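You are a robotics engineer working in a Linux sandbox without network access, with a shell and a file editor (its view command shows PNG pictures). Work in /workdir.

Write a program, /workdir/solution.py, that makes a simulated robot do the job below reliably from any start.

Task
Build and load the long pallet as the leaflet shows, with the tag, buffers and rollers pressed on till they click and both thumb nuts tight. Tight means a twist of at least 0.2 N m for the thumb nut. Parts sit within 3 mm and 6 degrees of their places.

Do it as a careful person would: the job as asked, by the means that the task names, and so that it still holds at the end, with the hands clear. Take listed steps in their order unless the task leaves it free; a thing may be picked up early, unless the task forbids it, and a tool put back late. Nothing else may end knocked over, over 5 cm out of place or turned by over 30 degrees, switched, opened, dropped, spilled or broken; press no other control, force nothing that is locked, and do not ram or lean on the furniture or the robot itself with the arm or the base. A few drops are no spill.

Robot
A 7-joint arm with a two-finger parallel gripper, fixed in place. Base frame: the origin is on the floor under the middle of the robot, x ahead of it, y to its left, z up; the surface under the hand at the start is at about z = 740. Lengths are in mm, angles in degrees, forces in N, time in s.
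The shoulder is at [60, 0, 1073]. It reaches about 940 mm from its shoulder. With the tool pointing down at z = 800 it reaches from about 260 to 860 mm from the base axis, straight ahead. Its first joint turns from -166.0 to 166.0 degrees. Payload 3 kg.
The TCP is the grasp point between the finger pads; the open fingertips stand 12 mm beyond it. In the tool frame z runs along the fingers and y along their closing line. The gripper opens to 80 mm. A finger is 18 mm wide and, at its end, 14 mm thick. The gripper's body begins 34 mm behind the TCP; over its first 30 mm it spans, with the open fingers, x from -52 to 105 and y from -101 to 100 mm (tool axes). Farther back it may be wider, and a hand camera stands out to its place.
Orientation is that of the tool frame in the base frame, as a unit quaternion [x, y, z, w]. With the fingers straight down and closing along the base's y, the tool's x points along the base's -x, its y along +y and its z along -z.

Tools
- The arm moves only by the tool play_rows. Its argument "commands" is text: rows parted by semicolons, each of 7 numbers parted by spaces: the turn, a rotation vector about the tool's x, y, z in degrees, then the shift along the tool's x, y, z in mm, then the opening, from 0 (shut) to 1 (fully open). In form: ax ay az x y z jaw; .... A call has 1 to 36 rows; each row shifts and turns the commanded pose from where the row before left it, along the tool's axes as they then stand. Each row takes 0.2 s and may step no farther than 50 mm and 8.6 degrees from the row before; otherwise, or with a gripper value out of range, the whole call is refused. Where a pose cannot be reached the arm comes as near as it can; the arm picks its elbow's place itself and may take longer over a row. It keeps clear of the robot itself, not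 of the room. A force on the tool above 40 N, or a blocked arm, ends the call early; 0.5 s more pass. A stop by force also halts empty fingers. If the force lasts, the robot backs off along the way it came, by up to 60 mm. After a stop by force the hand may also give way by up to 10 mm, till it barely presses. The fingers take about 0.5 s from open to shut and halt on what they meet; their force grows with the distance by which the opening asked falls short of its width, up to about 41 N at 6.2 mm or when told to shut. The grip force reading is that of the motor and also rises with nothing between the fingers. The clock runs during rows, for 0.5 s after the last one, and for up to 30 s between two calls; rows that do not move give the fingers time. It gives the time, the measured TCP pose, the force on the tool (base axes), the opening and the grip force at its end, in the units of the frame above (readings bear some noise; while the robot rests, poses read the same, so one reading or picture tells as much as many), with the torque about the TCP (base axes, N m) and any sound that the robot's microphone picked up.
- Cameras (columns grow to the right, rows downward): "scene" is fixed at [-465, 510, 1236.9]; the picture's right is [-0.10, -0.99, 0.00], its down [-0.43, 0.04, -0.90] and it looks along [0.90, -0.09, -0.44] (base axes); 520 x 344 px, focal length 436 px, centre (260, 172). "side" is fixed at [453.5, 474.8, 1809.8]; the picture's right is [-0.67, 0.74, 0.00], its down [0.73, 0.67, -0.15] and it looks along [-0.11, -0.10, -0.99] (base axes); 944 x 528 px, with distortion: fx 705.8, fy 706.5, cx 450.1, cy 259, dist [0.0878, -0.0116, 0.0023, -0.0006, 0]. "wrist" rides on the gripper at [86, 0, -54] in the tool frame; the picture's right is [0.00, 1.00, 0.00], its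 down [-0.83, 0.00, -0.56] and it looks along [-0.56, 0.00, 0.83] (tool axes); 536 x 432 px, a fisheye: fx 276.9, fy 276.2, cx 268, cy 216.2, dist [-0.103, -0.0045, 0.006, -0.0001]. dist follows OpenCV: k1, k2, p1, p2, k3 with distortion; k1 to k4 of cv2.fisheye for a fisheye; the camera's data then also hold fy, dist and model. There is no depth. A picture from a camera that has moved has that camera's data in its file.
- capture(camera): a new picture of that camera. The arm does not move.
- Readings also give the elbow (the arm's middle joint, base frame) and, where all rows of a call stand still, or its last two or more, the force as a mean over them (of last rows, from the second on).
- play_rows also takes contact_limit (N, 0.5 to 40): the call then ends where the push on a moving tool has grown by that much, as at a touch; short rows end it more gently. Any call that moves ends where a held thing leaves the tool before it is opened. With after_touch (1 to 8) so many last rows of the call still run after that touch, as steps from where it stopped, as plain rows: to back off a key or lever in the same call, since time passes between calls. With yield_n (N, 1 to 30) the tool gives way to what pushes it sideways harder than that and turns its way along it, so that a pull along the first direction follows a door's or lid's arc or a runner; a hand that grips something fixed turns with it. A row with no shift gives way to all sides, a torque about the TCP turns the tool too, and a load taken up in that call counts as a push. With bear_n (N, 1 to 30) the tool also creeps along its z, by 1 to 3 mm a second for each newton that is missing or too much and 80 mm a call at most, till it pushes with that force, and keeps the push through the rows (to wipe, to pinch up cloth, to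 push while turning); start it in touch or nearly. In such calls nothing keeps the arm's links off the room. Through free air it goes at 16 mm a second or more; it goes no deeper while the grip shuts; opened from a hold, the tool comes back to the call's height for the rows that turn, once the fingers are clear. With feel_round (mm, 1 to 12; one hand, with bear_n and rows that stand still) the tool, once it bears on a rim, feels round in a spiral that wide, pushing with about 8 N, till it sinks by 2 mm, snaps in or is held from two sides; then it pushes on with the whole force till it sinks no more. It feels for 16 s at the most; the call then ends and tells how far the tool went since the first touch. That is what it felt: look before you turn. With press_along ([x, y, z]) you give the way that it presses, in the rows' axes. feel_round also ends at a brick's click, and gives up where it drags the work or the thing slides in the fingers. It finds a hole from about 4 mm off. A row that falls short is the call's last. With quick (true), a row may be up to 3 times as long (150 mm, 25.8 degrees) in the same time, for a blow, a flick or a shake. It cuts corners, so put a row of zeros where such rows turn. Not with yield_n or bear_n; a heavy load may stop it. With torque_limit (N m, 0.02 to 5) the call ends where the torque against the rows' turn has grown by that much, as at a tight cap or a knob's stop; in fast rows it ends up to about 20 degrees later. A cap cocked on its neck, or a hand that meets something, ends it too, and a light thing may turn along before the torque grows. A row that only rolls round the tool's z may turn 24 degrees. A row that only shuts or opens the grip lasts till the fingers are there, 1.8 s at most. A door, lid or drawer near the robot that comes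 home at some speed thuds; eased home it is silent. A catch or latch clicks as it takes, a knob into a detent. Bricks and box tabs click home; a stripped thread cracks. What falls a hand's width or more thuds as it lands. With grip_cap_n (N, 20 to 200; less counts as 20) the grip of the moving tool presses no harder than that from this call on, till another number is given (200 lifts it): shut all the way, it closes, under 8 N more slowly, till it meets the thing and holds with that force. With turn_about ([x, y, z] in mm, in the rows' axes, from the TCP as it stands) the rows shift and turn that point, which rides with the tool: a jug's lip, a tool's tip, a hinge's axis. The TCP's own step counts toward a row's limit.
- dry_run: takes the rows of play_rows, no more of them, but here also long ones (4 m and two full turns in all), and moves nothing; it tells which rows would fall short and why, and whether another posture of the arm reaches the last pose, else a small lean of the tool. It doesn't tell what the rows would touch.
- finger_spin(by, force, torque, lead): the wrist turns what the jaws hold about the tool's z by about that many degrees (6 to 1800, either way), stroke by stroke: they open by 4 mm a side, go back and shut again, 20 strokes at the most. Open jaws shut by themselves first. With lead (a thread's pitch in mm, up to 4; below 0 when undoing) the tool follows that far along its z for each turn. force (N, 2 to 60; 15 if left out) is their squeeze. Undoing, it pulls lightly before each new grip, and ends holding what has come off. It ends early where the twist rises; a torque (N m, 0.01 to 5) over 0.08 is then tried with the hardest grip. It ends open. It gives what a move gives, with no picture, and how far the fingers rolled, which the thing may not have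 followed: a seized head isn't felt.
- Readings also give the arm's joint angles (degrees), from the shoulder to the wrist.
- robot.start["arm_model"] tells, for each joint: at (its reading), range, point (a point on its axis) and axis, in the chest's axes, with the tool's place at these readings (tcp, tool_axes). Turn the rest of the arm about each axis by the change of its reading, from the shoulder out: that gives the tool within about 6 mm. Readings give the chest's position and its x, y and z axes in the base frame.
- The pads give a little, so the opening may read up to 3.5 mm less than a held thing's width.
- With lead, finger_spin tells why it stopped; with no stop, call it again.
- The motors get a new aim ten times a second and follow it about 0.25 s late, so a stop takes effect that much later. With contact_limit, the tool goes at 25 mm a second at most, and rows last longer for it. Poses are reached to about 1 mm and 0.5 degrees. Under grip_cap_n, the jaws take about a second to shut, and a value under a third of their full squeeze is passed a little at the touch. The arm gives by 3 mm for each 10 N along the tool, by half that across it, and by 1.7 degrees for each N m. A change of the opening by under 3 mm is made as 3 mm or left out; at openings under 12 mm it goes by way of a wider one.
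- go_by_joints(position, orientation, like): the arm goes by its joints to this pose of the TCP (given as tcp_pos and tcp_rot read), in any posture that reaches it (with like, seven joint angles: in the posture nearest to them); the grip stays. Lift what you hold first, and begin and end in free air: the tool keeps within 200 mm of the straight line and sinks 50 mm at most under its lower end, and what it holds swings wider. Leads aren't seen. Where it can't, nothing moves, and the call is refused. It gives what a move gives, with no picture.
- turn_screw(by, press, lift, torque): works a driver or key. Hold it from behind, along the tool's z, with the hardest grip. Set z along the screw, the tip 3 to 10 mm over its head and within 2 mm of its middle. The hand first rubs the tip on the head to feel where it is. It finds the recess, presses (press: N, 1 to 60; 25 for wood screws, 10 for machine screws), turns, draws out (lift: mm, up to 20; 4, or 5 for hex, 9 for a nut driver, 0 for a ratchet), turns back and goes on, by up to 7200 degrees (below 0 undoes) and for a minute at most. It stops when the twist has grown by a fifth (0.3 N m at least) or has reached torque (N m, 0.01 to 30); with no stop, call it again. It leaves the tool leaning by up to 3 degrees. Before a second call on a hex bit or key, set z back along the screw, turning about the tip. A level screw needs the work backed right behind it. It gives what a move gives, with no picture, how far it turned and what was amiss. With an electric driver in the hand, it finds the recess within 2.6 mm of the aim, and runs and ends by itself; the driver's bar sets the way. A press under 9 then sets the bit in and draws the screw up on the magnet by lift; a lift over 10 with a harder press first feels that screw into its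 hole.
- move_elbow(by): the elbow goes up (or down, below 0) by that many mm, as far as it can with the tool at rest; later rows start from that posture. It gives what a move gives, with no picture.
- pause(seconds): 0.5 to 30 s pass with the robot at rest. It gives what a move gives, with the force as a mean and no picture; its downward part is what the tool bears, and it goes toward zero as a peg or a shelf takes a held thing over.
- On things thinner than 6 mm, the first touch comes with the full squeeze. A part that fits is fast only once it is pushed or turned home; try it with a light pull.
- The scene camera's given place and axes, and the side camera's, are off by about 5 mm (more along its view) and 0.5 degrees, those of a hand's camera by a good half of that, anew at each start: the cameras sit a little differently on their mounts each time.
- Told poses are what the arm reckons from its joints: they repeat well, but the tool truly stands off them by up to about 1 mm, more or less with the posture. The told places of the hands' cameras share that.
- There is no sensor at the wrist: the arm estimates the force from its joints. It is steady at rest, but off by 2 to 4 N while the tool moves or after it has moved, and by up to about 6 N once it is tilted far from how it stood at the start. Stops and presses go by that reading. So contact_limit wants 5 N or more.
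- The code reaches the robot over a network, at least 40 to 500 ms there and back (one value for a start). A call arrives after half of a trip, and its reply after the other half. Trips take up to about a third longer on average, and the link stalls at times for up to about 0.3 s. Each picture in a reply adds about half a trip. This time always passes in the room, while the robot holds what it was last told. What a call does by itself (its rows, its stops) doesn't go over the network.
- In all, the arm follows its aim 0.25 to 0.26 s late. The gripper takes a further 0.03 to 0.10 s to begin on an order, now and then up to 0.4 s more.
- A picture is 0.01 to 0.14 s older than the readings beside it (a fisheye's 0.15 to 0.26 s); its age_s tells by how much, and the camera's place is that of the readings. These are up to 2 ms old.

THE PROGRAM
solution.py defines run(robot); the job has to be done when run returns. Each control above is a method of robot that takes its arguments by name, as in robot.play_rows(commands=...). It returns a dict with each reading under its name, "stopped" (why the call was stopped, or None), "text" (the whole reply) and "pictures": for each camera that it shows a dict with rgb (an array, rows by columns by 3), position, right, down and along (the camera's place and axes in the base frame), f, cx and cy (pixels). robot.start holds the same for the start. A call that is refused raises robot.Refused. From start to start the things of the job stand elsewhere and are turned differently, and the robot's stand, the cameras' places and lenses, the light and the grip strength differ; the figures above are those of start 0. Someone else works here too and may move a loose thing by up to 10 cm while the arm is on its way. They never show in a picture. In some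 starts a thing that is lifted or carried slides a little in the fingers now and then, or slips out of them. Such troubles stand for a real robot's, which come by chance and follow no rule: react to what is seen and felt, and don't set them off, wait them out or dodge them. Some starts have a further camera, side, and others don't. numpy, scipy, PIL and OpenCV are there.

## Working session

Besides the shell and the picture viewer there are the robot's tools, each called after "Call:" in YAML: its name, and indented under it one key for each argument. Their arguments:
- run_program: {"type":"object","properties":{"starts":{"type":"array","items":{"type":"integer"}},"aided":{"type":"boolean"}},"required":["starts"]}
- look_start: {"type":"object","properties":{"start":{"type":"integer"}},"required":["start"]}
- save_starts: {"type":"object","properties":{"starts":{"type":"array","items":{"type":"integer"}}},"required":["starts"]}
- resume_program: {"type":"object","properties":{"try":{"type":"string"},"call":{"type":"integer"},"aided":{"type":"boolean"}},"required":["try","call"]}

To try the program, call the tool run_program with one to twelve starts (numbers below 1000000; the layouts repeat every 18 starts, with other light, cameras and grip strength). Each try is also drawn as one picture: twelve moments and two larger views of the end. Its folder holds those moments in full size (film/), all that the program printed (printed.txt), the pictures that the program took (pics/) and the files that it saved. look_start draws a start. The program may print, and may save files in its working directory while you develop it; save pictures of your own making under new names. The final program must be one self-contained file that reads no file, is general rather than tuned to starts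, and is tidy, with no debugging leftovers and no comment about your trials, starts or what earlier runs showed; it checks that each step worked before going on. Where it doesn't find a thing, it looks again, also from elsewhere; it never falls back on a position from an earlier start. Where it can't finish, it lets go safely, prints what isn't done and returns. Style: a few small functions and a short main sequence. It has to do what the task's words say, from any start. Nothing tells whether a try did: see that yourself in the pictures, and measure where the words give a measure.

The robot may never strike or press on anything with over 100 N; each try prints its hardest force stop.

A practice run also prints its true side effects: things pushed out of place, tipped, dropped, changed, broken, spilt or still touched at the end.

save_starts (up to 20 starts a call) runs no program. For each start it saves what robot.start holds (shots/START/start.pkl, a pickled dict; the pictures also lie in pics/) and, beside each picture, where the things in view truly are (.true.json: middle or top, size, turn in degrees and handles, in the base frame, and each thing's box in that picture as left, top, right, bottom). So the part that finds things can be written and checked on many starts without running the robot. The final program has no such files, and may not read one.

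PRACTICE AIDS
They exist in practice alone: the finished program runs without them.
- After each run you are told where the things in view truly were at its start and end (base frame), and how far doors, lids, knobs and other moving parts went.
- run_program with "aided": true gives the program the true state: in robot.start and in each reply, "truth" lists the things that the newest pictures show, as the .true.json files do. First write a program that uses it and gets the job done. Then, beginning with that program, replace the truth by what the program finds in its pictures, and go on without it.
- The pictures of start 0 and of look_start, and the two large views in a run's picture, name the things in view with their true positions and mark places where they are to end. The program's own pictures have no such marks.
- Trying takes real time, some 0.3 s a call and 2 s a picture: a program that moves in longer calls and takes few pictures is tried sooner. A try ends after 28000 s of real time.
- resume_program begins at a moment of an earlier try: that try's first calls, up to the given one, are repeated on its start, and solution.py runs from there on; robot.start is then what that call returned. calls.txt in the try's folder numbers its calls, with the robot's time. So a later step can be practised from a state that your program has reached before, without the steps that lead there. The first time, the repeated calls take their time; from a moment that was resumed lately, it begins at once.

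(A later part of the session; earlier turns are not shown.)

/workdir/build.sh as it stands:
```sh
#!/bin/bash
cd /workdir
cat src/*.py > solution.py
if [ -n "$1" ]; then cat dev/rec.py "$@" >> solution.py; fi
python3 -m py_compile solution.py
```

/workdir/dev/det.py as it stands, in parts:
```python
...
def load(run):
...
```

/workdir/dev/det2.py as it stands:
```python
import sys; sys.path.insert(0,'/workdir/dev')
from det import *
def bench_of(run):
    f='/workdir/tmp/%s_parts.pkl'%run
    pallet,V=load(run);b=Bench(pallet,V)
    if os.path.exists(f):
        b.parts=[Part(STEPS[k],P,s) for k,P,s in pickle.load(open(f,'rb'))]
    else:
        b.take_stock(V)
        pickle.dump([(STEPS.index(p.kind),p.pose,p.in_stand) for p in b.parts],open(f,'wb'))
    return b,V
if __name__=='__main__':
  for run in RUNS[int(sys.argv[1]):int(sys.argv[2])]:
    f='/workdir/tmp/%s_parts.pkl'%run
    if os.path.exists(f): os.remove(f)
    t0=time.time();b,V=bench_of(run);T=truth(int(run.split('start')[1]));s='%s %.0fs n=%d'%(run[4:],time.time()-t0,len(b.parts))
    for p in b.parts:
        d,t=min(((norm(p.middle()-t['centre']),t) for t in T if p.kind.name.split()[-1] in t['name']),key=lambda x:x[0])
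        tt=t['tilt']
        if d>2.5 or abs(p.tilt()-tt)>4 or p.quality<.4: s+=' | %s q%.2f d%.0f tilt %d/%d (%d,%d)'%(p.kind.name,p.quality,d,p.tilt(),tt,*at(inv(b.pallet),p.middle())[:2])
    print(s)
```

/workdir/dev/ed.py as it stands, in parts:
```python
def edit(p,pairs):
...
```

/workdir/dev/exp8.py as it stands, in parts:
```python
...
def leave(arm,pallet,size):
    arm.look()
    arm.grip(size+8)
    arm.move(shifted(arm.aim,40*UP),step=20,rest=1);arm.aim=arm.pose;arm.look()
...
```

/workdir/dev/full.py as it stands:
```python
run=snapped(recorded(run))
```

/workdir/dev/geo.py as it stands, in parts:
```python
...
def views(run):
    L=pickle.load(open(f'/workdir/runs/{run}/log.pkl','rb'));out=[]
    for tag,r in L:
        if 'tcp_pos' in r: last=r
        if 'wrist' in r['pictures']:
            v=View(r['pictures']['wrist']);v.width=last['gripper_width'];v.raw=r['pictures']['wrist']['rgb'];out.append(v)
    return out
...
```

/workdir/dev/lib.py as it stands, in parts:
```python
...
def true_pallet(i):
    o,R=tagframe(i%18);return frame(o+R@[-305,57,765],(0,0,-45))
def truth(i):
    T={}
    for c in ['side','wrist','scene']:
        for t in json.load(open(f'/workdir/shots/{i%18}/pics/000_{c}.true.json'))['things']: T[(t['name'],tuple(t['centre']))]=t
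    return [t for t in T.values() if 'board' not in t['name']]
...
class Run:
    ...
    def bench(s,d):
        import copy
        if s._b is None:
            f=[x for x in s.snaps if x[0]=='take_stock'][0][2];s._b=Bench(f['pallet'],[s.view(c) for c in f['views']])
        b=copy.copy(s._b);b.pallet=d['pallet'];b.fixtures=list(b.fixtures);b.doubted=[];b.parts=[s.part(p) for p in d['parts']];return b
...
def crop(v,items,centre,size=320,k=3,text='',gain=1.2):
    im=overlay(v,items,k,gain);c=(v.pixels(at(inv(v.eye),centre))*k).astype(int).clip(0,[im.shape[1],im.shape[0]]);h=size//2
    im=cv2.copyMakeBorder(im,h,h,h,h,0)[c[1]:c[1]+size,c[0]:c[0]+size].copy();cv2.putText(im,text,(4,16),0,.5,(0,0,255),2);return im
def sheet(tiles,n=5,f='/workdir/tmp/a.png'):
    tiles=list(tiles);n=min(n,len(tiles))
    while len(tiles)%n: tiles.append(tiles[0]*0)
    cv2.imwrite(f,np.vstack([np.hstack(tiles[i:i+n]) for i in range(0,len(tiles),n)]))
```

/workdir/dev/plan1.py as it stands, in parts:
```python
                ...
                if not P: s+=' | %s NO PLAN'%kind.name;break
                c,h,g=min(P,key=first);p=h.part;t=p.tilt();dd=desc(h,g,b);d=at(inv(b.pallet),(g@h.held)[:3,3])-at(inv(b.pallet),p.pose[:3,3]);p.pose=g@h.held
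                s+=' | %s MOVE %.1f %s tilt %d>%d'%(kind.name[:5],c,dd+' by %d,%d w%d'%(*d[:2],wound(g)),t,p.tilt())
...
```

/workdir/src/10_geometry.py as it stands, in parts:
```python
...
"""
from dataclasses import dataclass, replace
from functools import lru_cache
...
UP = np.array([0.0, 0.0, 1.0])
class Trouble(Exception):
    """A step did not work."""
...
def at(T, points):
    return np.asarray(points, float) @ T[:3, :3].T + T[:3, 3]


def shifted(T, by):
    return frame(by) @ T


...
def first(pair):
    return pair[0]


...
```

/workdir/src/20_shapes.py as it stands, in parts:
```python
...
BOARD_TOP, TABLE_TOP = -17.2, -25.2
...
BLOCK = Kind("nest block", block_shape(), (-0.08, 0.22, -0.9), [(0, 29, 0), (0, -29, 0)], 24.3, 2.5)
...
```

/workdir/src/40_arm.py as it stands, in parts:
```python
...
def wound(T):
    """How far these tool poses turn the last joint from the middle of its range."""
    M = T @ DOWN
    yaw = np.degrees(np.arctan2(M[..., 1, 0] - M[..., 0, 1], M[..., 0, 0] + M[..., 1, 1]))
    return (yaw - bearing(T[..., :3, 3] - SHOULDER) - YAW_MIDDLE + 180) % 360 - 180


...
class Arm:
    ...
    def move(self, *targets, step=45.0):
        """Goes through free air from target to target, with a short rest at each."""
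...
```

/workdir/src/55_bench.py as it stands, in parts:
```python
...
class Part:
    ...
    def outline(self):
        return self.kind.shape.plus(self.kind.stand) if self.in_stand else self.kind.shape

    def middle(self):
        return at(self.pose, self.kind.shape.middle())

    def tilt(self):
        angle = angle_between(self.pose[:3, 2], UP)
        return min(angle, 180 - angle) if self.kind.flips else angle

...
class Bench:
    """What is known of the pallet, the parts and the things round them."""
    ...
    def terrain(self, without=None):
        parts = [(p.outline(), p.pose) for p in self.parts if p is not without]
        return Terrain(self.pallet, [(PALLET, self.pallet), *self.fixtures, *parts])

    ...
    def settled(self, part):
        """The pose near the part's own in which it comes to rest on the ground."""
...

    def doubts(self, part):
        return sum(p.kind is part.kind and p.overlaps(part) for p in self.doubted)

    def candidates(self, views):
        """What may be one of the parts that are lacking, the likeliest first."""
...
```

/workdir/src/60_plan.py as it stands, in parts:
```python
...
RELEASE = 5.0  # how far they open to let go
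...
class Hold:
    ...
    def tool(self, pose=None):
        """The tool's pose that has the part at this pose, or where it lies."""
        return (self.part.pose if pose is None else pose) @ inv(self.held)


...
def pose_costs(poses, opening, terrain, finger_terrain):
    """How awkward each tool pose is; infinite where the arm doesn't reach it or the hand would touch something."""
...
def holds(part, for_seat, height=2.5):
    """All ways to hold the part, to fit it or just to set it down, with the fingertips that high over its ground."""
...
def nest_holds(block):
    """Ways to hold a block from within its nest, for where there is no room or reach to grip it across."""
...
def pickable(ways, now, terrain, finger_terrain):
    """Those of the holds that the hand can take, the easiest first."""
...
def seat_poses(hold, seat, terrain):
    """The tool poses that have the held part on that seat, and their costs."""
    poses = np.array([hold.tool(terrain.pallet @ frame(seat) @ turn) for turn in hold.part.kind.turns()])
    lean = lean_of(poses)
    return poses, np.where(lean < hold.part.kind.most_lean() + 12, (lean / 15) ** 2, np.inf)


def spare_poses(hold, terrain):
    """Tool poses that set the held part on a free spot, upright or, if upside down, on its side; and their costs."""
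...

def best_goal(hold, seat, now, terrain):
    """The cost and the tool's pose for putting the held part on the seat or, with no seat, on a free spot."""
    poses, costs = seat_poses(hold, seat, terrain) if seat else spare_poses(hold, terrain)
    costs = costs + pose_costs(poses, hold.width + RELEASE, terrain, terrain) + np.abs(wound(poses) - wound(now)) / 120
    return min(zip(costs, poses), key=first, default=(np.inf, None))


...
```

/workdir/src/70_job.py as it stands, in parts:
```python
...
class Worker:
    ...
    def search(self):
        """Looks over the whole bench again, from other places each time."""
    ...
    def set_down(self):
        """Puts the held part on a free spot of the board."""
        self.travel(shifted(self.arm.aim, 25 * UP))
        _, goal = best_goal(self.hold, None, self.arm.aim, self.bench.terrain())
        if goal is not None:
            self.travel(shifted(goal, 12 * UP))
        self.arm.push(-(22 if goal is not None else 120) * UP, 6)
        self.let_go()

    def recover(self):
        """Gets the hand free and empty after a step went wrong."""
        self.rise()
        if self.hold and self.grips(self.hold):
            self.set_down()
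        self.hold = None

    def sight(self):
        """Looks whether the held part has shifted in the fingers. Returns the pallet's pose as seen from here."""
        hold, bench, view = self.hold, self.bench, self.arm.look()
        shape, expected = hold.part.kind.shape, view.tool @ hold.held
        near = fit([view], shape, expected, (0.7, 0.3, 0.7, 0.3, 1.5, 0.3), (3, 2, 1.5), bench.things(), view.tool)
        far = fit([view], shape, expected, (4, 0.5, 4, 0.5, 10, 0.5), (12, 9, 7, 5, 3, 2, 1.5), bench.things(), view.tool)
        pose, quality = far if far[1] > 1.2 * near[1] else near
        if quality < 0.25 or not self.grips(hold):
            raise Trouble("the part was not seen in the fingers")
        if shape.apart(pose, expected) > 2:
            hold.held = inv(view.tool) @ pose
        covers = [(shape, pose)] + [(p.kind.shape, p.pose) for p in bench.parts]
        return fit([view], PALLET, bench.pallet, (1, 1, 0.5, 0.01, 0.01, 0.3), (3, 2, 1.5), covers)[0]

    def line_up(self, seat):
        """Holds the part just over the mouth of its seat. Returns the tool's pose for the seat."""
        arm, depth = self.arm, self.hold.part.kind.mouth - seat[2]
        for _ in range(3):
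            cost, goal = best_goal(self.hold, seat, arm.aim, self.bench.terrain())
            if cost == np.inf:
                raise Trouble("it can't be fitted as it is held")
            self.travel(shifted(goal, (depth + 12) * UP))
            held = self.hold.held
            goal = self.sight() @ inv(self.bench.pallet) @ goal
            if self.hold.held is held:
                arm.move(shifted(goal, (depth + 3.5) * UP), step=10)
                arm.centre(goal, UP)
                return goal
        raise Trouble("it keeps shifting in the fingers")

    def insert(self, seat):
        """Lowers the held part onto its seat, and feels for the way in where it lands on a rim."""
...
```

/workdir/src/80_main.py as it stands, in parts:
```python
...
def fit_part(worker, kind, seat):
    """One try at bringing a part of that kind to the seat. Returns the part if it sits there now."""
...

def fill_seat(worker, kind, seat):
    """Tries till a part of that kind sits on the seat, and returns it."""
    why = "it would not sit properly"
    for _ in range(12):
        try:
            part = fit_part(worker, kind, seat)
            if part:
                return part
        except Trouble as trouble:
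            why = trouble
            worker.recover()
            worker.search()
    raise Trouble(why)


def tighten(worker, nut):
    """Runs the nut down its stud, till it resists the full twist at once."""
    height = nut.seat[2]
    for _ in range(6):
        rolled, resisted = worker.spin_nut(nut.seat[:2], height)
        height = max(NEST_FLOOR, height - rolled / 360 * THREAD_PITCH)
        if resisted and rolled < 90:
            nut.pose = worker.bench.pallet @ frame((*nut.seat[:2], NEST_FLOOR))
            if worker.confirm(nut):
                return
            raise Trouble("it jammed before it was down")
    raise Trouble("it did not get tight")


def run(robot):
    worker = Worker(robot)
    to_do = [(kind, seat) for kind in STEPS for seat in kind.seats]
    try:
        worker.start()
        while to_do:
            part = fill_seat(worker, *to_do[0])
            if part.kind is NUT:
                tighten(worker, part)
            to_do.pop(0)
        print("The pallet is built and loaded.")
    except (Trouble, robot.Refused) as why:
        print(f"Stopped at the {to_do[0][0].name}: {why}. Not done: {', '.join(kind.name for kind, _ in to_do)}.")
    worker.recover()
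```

```bash
cd /workdir && cat dev/det.py | head -40; cat > dev/det3.py <<'EOF'
import sys; sys.path.insert(0,'/workdir/dev')
from det2 import *
run=sys.argv[1];pallet,V=load(run);b=Bench(pallet,V)
C=b.candidates(V)
x,y=float(sys.argv[2]),float(sys.argv[3]);tiles=[]
for p in C:
    loc=at(inv(pallet),p.middle())
    if norm(loc[:2]-(x,y))<25 or p.kind.name==sys.argv[4]:
        print(p.kind.name,loc,'q%.2f tilt %d'%(p.quality,p.tilt()));tiles.append(crop(p.views[0],[(p.outline(),p.pose)],p.middle(),240,3,p.kind.name+' %.2f'%p.quality))
sheet(tiles[:15],5)
EOF
python3 dev/det3.py 011_start22 240 -58 dowel
```

```text
import sys; sys.path.insert(0,'/workdir/dev')
from lib import *
import os
def load(run):
    f='/workdir/tmp/%s.pkl'%run
    if not os.path.exists(f):
        pallet,view,arm=replay(run);i0=arm.robot.i
        pics=[]
        for k in range(5):
            c=i0+2*k+2; pics.append((arm.robot.log[c-1][2],arm.robot.log[c][2]['pictures']['wrist']))
        pickle.dump((pallet,arm.correction,arm.mount,pics,arm.robot.start),open(f,'wb'))
    pallet,corr,mount,pics,start=pickle.load(open(f,'rb'))
    arm=Arm(Fake([(0,0,start)]));arm.correction=corr;arm.mount=mount;V=[]
    for r,p in pics: arm.read(r);V.append(look_at(arm,p))
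    return pallet,V
RUNS=sorted(os.path.basename(d) for d in glob.glob('/workdir/runs/011*'))+['007_start%d'%i for i in (0,4,5,13,14,16)]
if __name__=='__main__':
  for run in RUNS[int(sys.argv[1]):int(sys.argv[2])]:
    st=int(run.split('start')[1]);pallet,V=load(run)
    t0=time.time();b=Bench(pallet,V);t1=time.time()
    found=b.candidates(V);t2=time.time()
    print(run,'%.1f %.1f'%(t1-t0,t2-t1),len(found),'leaflet',at(inv(pallet),b.fixtures[1][1][:3,3]),round(bearing((inv(pallet)@b.fixtures[1][1])[:3,0])))
    T=truth(st);s='  edge %d:'%b.table_edge
    for k in STEPS:
        good=[];bad=[];seen=[]
        for q,p in found:
            if p.kind is not k: continue
            if any(p.overlaps(o) for o in seen): continue
            seen.append(p)
            d,t=min(((norm(p.middle()-t['centre']),t) for t in T if k.name.split()[-1] in t['name']),key=lambda x:x[0])
            if d<12: good.append('%.2f'%q+('(%.0fmm)'%d if d>3 else '')+('(tilt %d/%d)'%(p.tilt(),t['tilt']) if abs(p.tilt()-t['tilt'])>5 else ''))
            else: bad.append('%.2f(%d,%d)'%(q,*at(inv(pallet),p.middle())[:2]))
        s+=' | '+k.name[:3]+' '+' '.join(good)+(' MISSING' if len(good)<len(k.seats) else '')+(' X'+bad[0] if bad and float(bad[0][:4])>.2 else '')
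    print(s)
dowel [240.11 -59.85  -0.2 ] q0.56 tilt 0
dowel [184.99 -57.75  -0.2 ] q0.55 tilt 0
dowel [-103.02   75.47  -13.27] q0.46 tilt 89
dowel [ 299.83 -127.25   -0.2 ] q0.31 tilt 0
dowel [ 310.15 -126.38   -0.2 ] q0.28 tilt 0
```

View /workdir/tmp/a.png

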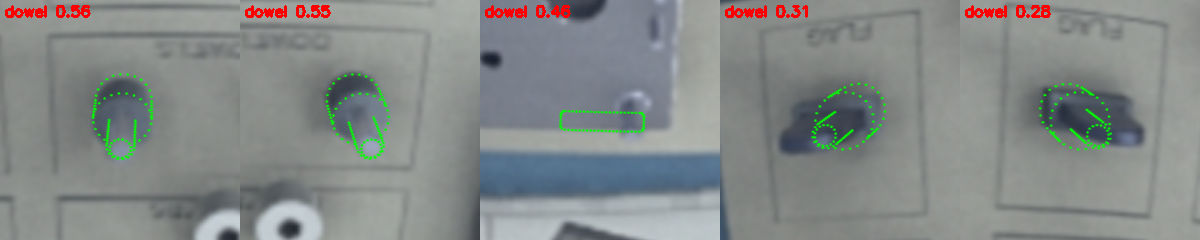

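```bash
cd /workdir && python3 - <<'EOF'
import sys; sys.path.insert(0,'/workdir/dev')
from lib import *
for t in truth(4): print(t['name'],at(inv(true_pallet(4)),t['centre']),t['tilt'])
EOF
```

```text
dowel pin [185.5  -56.29   0.  ] 0
nest block [-250.08   65.33   -9.  ] 0
terminal strip [-250.08  -74.68   -9.  ] 0
nest block [-250.08   -6.8    -9.  ] 0
terminal strip [-149.67 -173.67  -10.  ] 11
sensor flag [ 305.   -124.88    3.  ] 0
corner roller [198.23  45.53 -10.  ] 0
corner roller [ 155.8  -138.32  -10.  ] 0
corner roller [  52.56 -145.39  -10.  ] 0
corner roller [205.3  -13.87 -10.  ] 0
end buffer [156.51  94.32  -8.  ] 0
thumb nut [346.72  55.43  -9.  ] 0
end buffer [ 242.07 -156.7    -8.  ] 0
thumb nut [ 326.21 -182.87  -12.  ] 90
data tag [305. -57.  -7.] 0
```

```bash
cd /workdir && python3 - <<'EOF'
import sys; sys.path.insert(0,'dev')
from ed import edit
edit('src/80_main.py',[(('def fill_seat','def tighten'),'''def fill_seat(worker, kind, seat):
    """Tries till a part of that kind sits on the seat, and returns it."""
    why, lost = "it would not sit properly", False
    for _ in range(12):
        try:
            if lost:
                worker.recover()
                worker.search()
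            part, lost = fit_part(worker, kind, seat), False
            if part:
                return part
        except Trouble as trouble:
            why, lost = trouble, True
    raise Trouble(why)


'''),
('''    worker.recover()
''' if False else '''Not done: {', '.join(kind.name for kind, _ in to_do)}.")
    worker.recover()''','''Not done: {', '.join(kind.name for kind, _ in to_do)}.")
    worker.leave()''')])
edit('src/70_job.py',[('''    def sight(self):''','''    def leave(self):
        """Lets go of anything held, and takes the hand up and away from the work."""
        for _ in range(3):
            with suppress(Trouble, self.arm.robot.Refused):
                self.recover()
                return self.arm.move(shifted(self.arm.aim, 80 * UP))

    def sight(self):''')])
edit('src/10_geometry.py',[('from dataclasses','from contextlib import suppress\nfrom dataclasses')])
EOF
(python3 dev/plan1.py 0 8 > tmp/p1.txt &  python3 dev/plan1.py 8 16 > tmp/p2.txt; wait); cat tmp/p1.txt tmp/p2.txt
```

```text
start19: 4s
start20: | nest  7.7 l15/14 p14 4s
start21: 4s
start22: | nest  MOVE 9.9 l29/30 p-14 x-12 by 209,-186 w113 tilt 0>0 | nest  MOVE 0.9 l0/0 p-14 by 0,0 w113 tilt 0>0 | nest  MOVE 0.9 l0/0 p-14 by 0,0 w113 tilt 0>0 | thumb MOVE 17.8 l29/49 p14 by -25,102 w-123 tilt 89>10 7s
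start23: | nest  MOVE 1.2 l5/4 p-14 by -4,-19 w-70 tilt 0>0 | nest  MOVE 4.4 l25/24 p-14 x-11 by 9,-72 w109 tilt 0>0 | blue  3.2 l15/0 p14 7s
start24: | nest  MOVE 3.2 l20/19 p-14 x-11 by 0,-57 w101 tilt 0>0 5s
start27: | rolle 4.1 l15/14 p14 | nest  MOVE 7.4 l30/29 p-14 x-12 by 9,-94 w110 tilt 0>0 | thumb 3.5 l9/9 p14 4s
start28: | nest  MOVE 8.4 l30/29 p-14 x-12 by 9,-110 w71 tilt 0>0 5s
start31: | nest  MOVE 3.4 l19/19 p-14 x-11 by -5,-69 w109 tilt 0>0 | thumb MOVE 18.0 l29/50 p14 by -2,113 w-115 tilt 89>9 6s
start32: | nest  6.2 l14/15 p14 | nest  MOVE 12.1 l39/39 p-14 x-13 by 8,-124 w105 tilt 0>0 | thumb 7.9 l20/19 p14 5s
start0: | nest  MOVE 1.3 l0/0 p-14 by 9,-34 w-73 tilt 0>0 5s
start4: | nest  MOVE 9.7 l30/29 p-14 x-12 by 209,-184 w113 tilt 0>0 | nest  MOVE 0.9 l0/0 p-14 by 0,0 w112 tilt 0>0 | nest  MOVE 0.9 l0/0 p-14 by 0,0 w112 tilt 0>0 | thumb MOVE 18.0 l29/50 p14 by -24,114 w-124 tilt 89>9 7s
start5: | nest  MOVE 1.0 l5/4 p-14 by -4,-20 w-70 tilt 0>0 | nest  MOVE 4.5 l25/24 p-14 x-11 by 8,-73 w110 tilt 0>0 | blue  3.1 l15/0 p14 6s
start13: | nest  MOVE 3.4 l20/19 p-14 x-11 by -4,-69 w109 tilt 0>0 | thumb MOVE 17.8 l29/50 p14 by -2,113 w-115 tilt 89>9 5s
start14: | nest  5.8 l9/10 p14 x-14 | nest  MOVE 12.1 l40/39 p-14 x-13 by 8,-125 w105 tilt 0>0 | thumb 8.0 l19/19 p14 4s
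start16: | nest  MOVE 1.2 l5/4 p-14 by 9,-35 w100 tilt 0>0 5s
```

```bash
cd /workdir && python3 - <<'EOF'
import sys; sys.path.insert(0,'dev')
from ed import edit
edit('src/60_plan.py',[(('def best_goal',None),'''def goals(hold, seat, now, terrain):
    """Costs and tool poses for putting the held part on the seat or, with no seat, on a free spot; the best first."""
    poses, costs = seat_poses(hold, seat, terrain) if seat else spare_poses(hold, terrain)
    costs = costs + pose_costs(poses, hold.width + RELEASE, terrain, terrain) + np.abs(wound(poses) - wound(now)) / 120
    return [(costs[k], poses[k]) for k in np.argsort(costs) if costs[k] < np.inf]


def plans(bench, part, seat, now):
    """A few good ways to bring the part to the seat or to a free spot, as (cost, hold, goal of the tool)."""
    around, found = bench.terrain(without=part), []
    ways = [hold for height in (2.5, 1.5 + BOARD_TOP - TABLE_TOP) for hold in holds(part, seat is not None, height)]
    if part.kind is BLOCK and seat is None and part.tilt() < 25:
        ways += nest_holds(part)
    for hold in pickable(ways, now, bench.terrain(), around):
        if len(found) > 5 and (seat is None or hold.cost > min(map(first, found))):
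            break
        found += [(hold.cost + cost, hold, goal) for cost, goal in goals(hold, seat, hold.tool(), around)[:1]]
    return found


def spare_goal(bench, hold, seat, now):
    """The tool's pose for setting the held part down, if it can be, where it is easy to take for the seat."""
    options = []
    for cost, goal in goals(hold, None, now, bench.terrain()):
        if len(options) < 12 and all(norm((goal - other)[:3, 3]) > 25 for _, other in options):
            part = replace(hold.part, pose=goal @ hold.held)
            onward = plans(bench, replace(part, pose=bench.settled(part)), seat, goal)
            options.append((cost + min(map(first, onward), default=50), goal))
    return min(options, key=first, default=(0, None))[1]
''')])
edit('src/70_job.py',[('''        _, goal = best_goal(self.hold, None, self.arm.aim, self.bench.terrain())
''','''        goal = spare_goal(self.bench, self.hold, self.bench.free_seat(self.hold.part.kind), self.arm.aim)
'''),('''            cost, goal = best_goal(self.hold, seat, arm.aim, self.bench.terrain())
            if cost == np.inf:
''','''            _, goal = min(goals(self.hold, seat, arm.aim, self.bench.terrain()), key=first, default=(0, None))
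            if goal is None:
''')])
edit('src/55_bench.py',[('''    def doubts(self''','''    def free_seat(self, kind):
        return next(seat for seat in kind.seats if all(p.seat != seat for p in self.parts if p.kind is kind))

    def doubts(self''')])
edit('dev/plan1.py',[('''c,h,g=min(P,key=first);p=h.part;t=p.tilt();''','''c,h,g=min(P,key=first);p=h.part;b.parts.remove(p);t1=time.time();g=spare_goal(b,h,seat,h.tool());s+=' [%.1fs]'%(time.time()-t1);b.parts.append(p);t=p.tilt();''')])
EOF
(python3 dev/plan1.py 3 10 > tmp/p1.txt &  python3 dev/plan1.py 10 16 > tmp/p2.txt; wait); cat tmp/p1.txt tmp/p2.txt
```

```text
start22: [1.3s] | nest  MOVE 9.9 l29/30 p-14 x-12 by 249,-186 w117 tilt 0>0 [2.2s] | thumb MOVE 17.8 l29/49 p14 by -25,102 w-123 tilt 89>10 10s
start23: [1.1s] | nest  MOVE 1.2 l5/4 p-14 by -4,-19 w-70 tilt 0>0 [1.2s] | nest  MOVE 4.4 l25/24 p-14 x-11 by 9,-72 w109 tilt 0>0 | blue  3.2 l15/0 p14 9s
start24: [1.2s] | nest  MOVE 3.2 l20/19 p-14 x-11 by 0,-57 w101 tilt 0>0 6s
start27: | rolle 4.1 l15/14 p14 [1.2s] | nest  MOVE 7.4 l30/29 p-14 x-12 by 9,-94 w110 tilt 0>0 | thumb 3.5 l9/9 p14 6s
start28: [1.2s] | nest  MOVE 8.4 l30/29 p-14 x-12 by 9,-110 w71 tilt 0>0 6s
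start31: [1.2s] | nest  MOVE 3.4 l19/19 p-14 x-11 by -5,-69 w109 tilt 0>0 [2.0s] | thumb MOVE 18.0 l29/50 p14 by -2,113 w-115 tilt 89>9 9s
start32: | nest  6.2 l14/15 p14 [1.2s] | nest  MOVE 12.1 l39/39 p-14 x-13 by 8,-124 w105 tilt 0>0 | thumb 7.9 l20/19 p14 6s
start0: [1.5s] | nest  MOVE 1.3 l0/0 p-14 by 9,-34 w-73 tilt 0>0 7s
start4: [1.1s] | nest  MOVE 9.7 l30/29 p-14 x-12 by 249,-184 w116 tilt 0>0 [2.0s] | thumb MOVE 18.0 l29/50 p14 by -24,114 w-124 tilt 89>9 8s
start5: [1.1s] | nest  MOVE 1.0 l5/4 p-14 by -4,-20 w-70 tilt 0>0 [1.8s] | nest  MOVE 4.5 l25/24 p-14 x-11 by 8,-73 w110 tilt 0>0 | blue  3.1 l15/0 p14 10s
start13: [1.7s] | nest  MOVE 3.4 l20/19 p-14 x-11 by -4,-69 w109 tilt 0>0 [2.0s] | thumb MOVE 17.8 l29/50 p14 by -2,113 w-115 tilt 89>9 8s
start14: | nest  5.8 l9/10 p14 x-14 [1.1s] | nest  MOVE 12.1 l40/39 p-14 x-13 by 8,-125 w105 tilt 0>0 | thumb 8.0 l19/19 p14 6s
start16: [1.9s] | nest  MOVE 1.2 l5/4 p-14 by 9,-35 w100 tilt 0>0 7s
```

```bash
cd /workdir && ./build.sh dev/snap.py dev/trace.py dev/full.py
```

```text
(no output)
```

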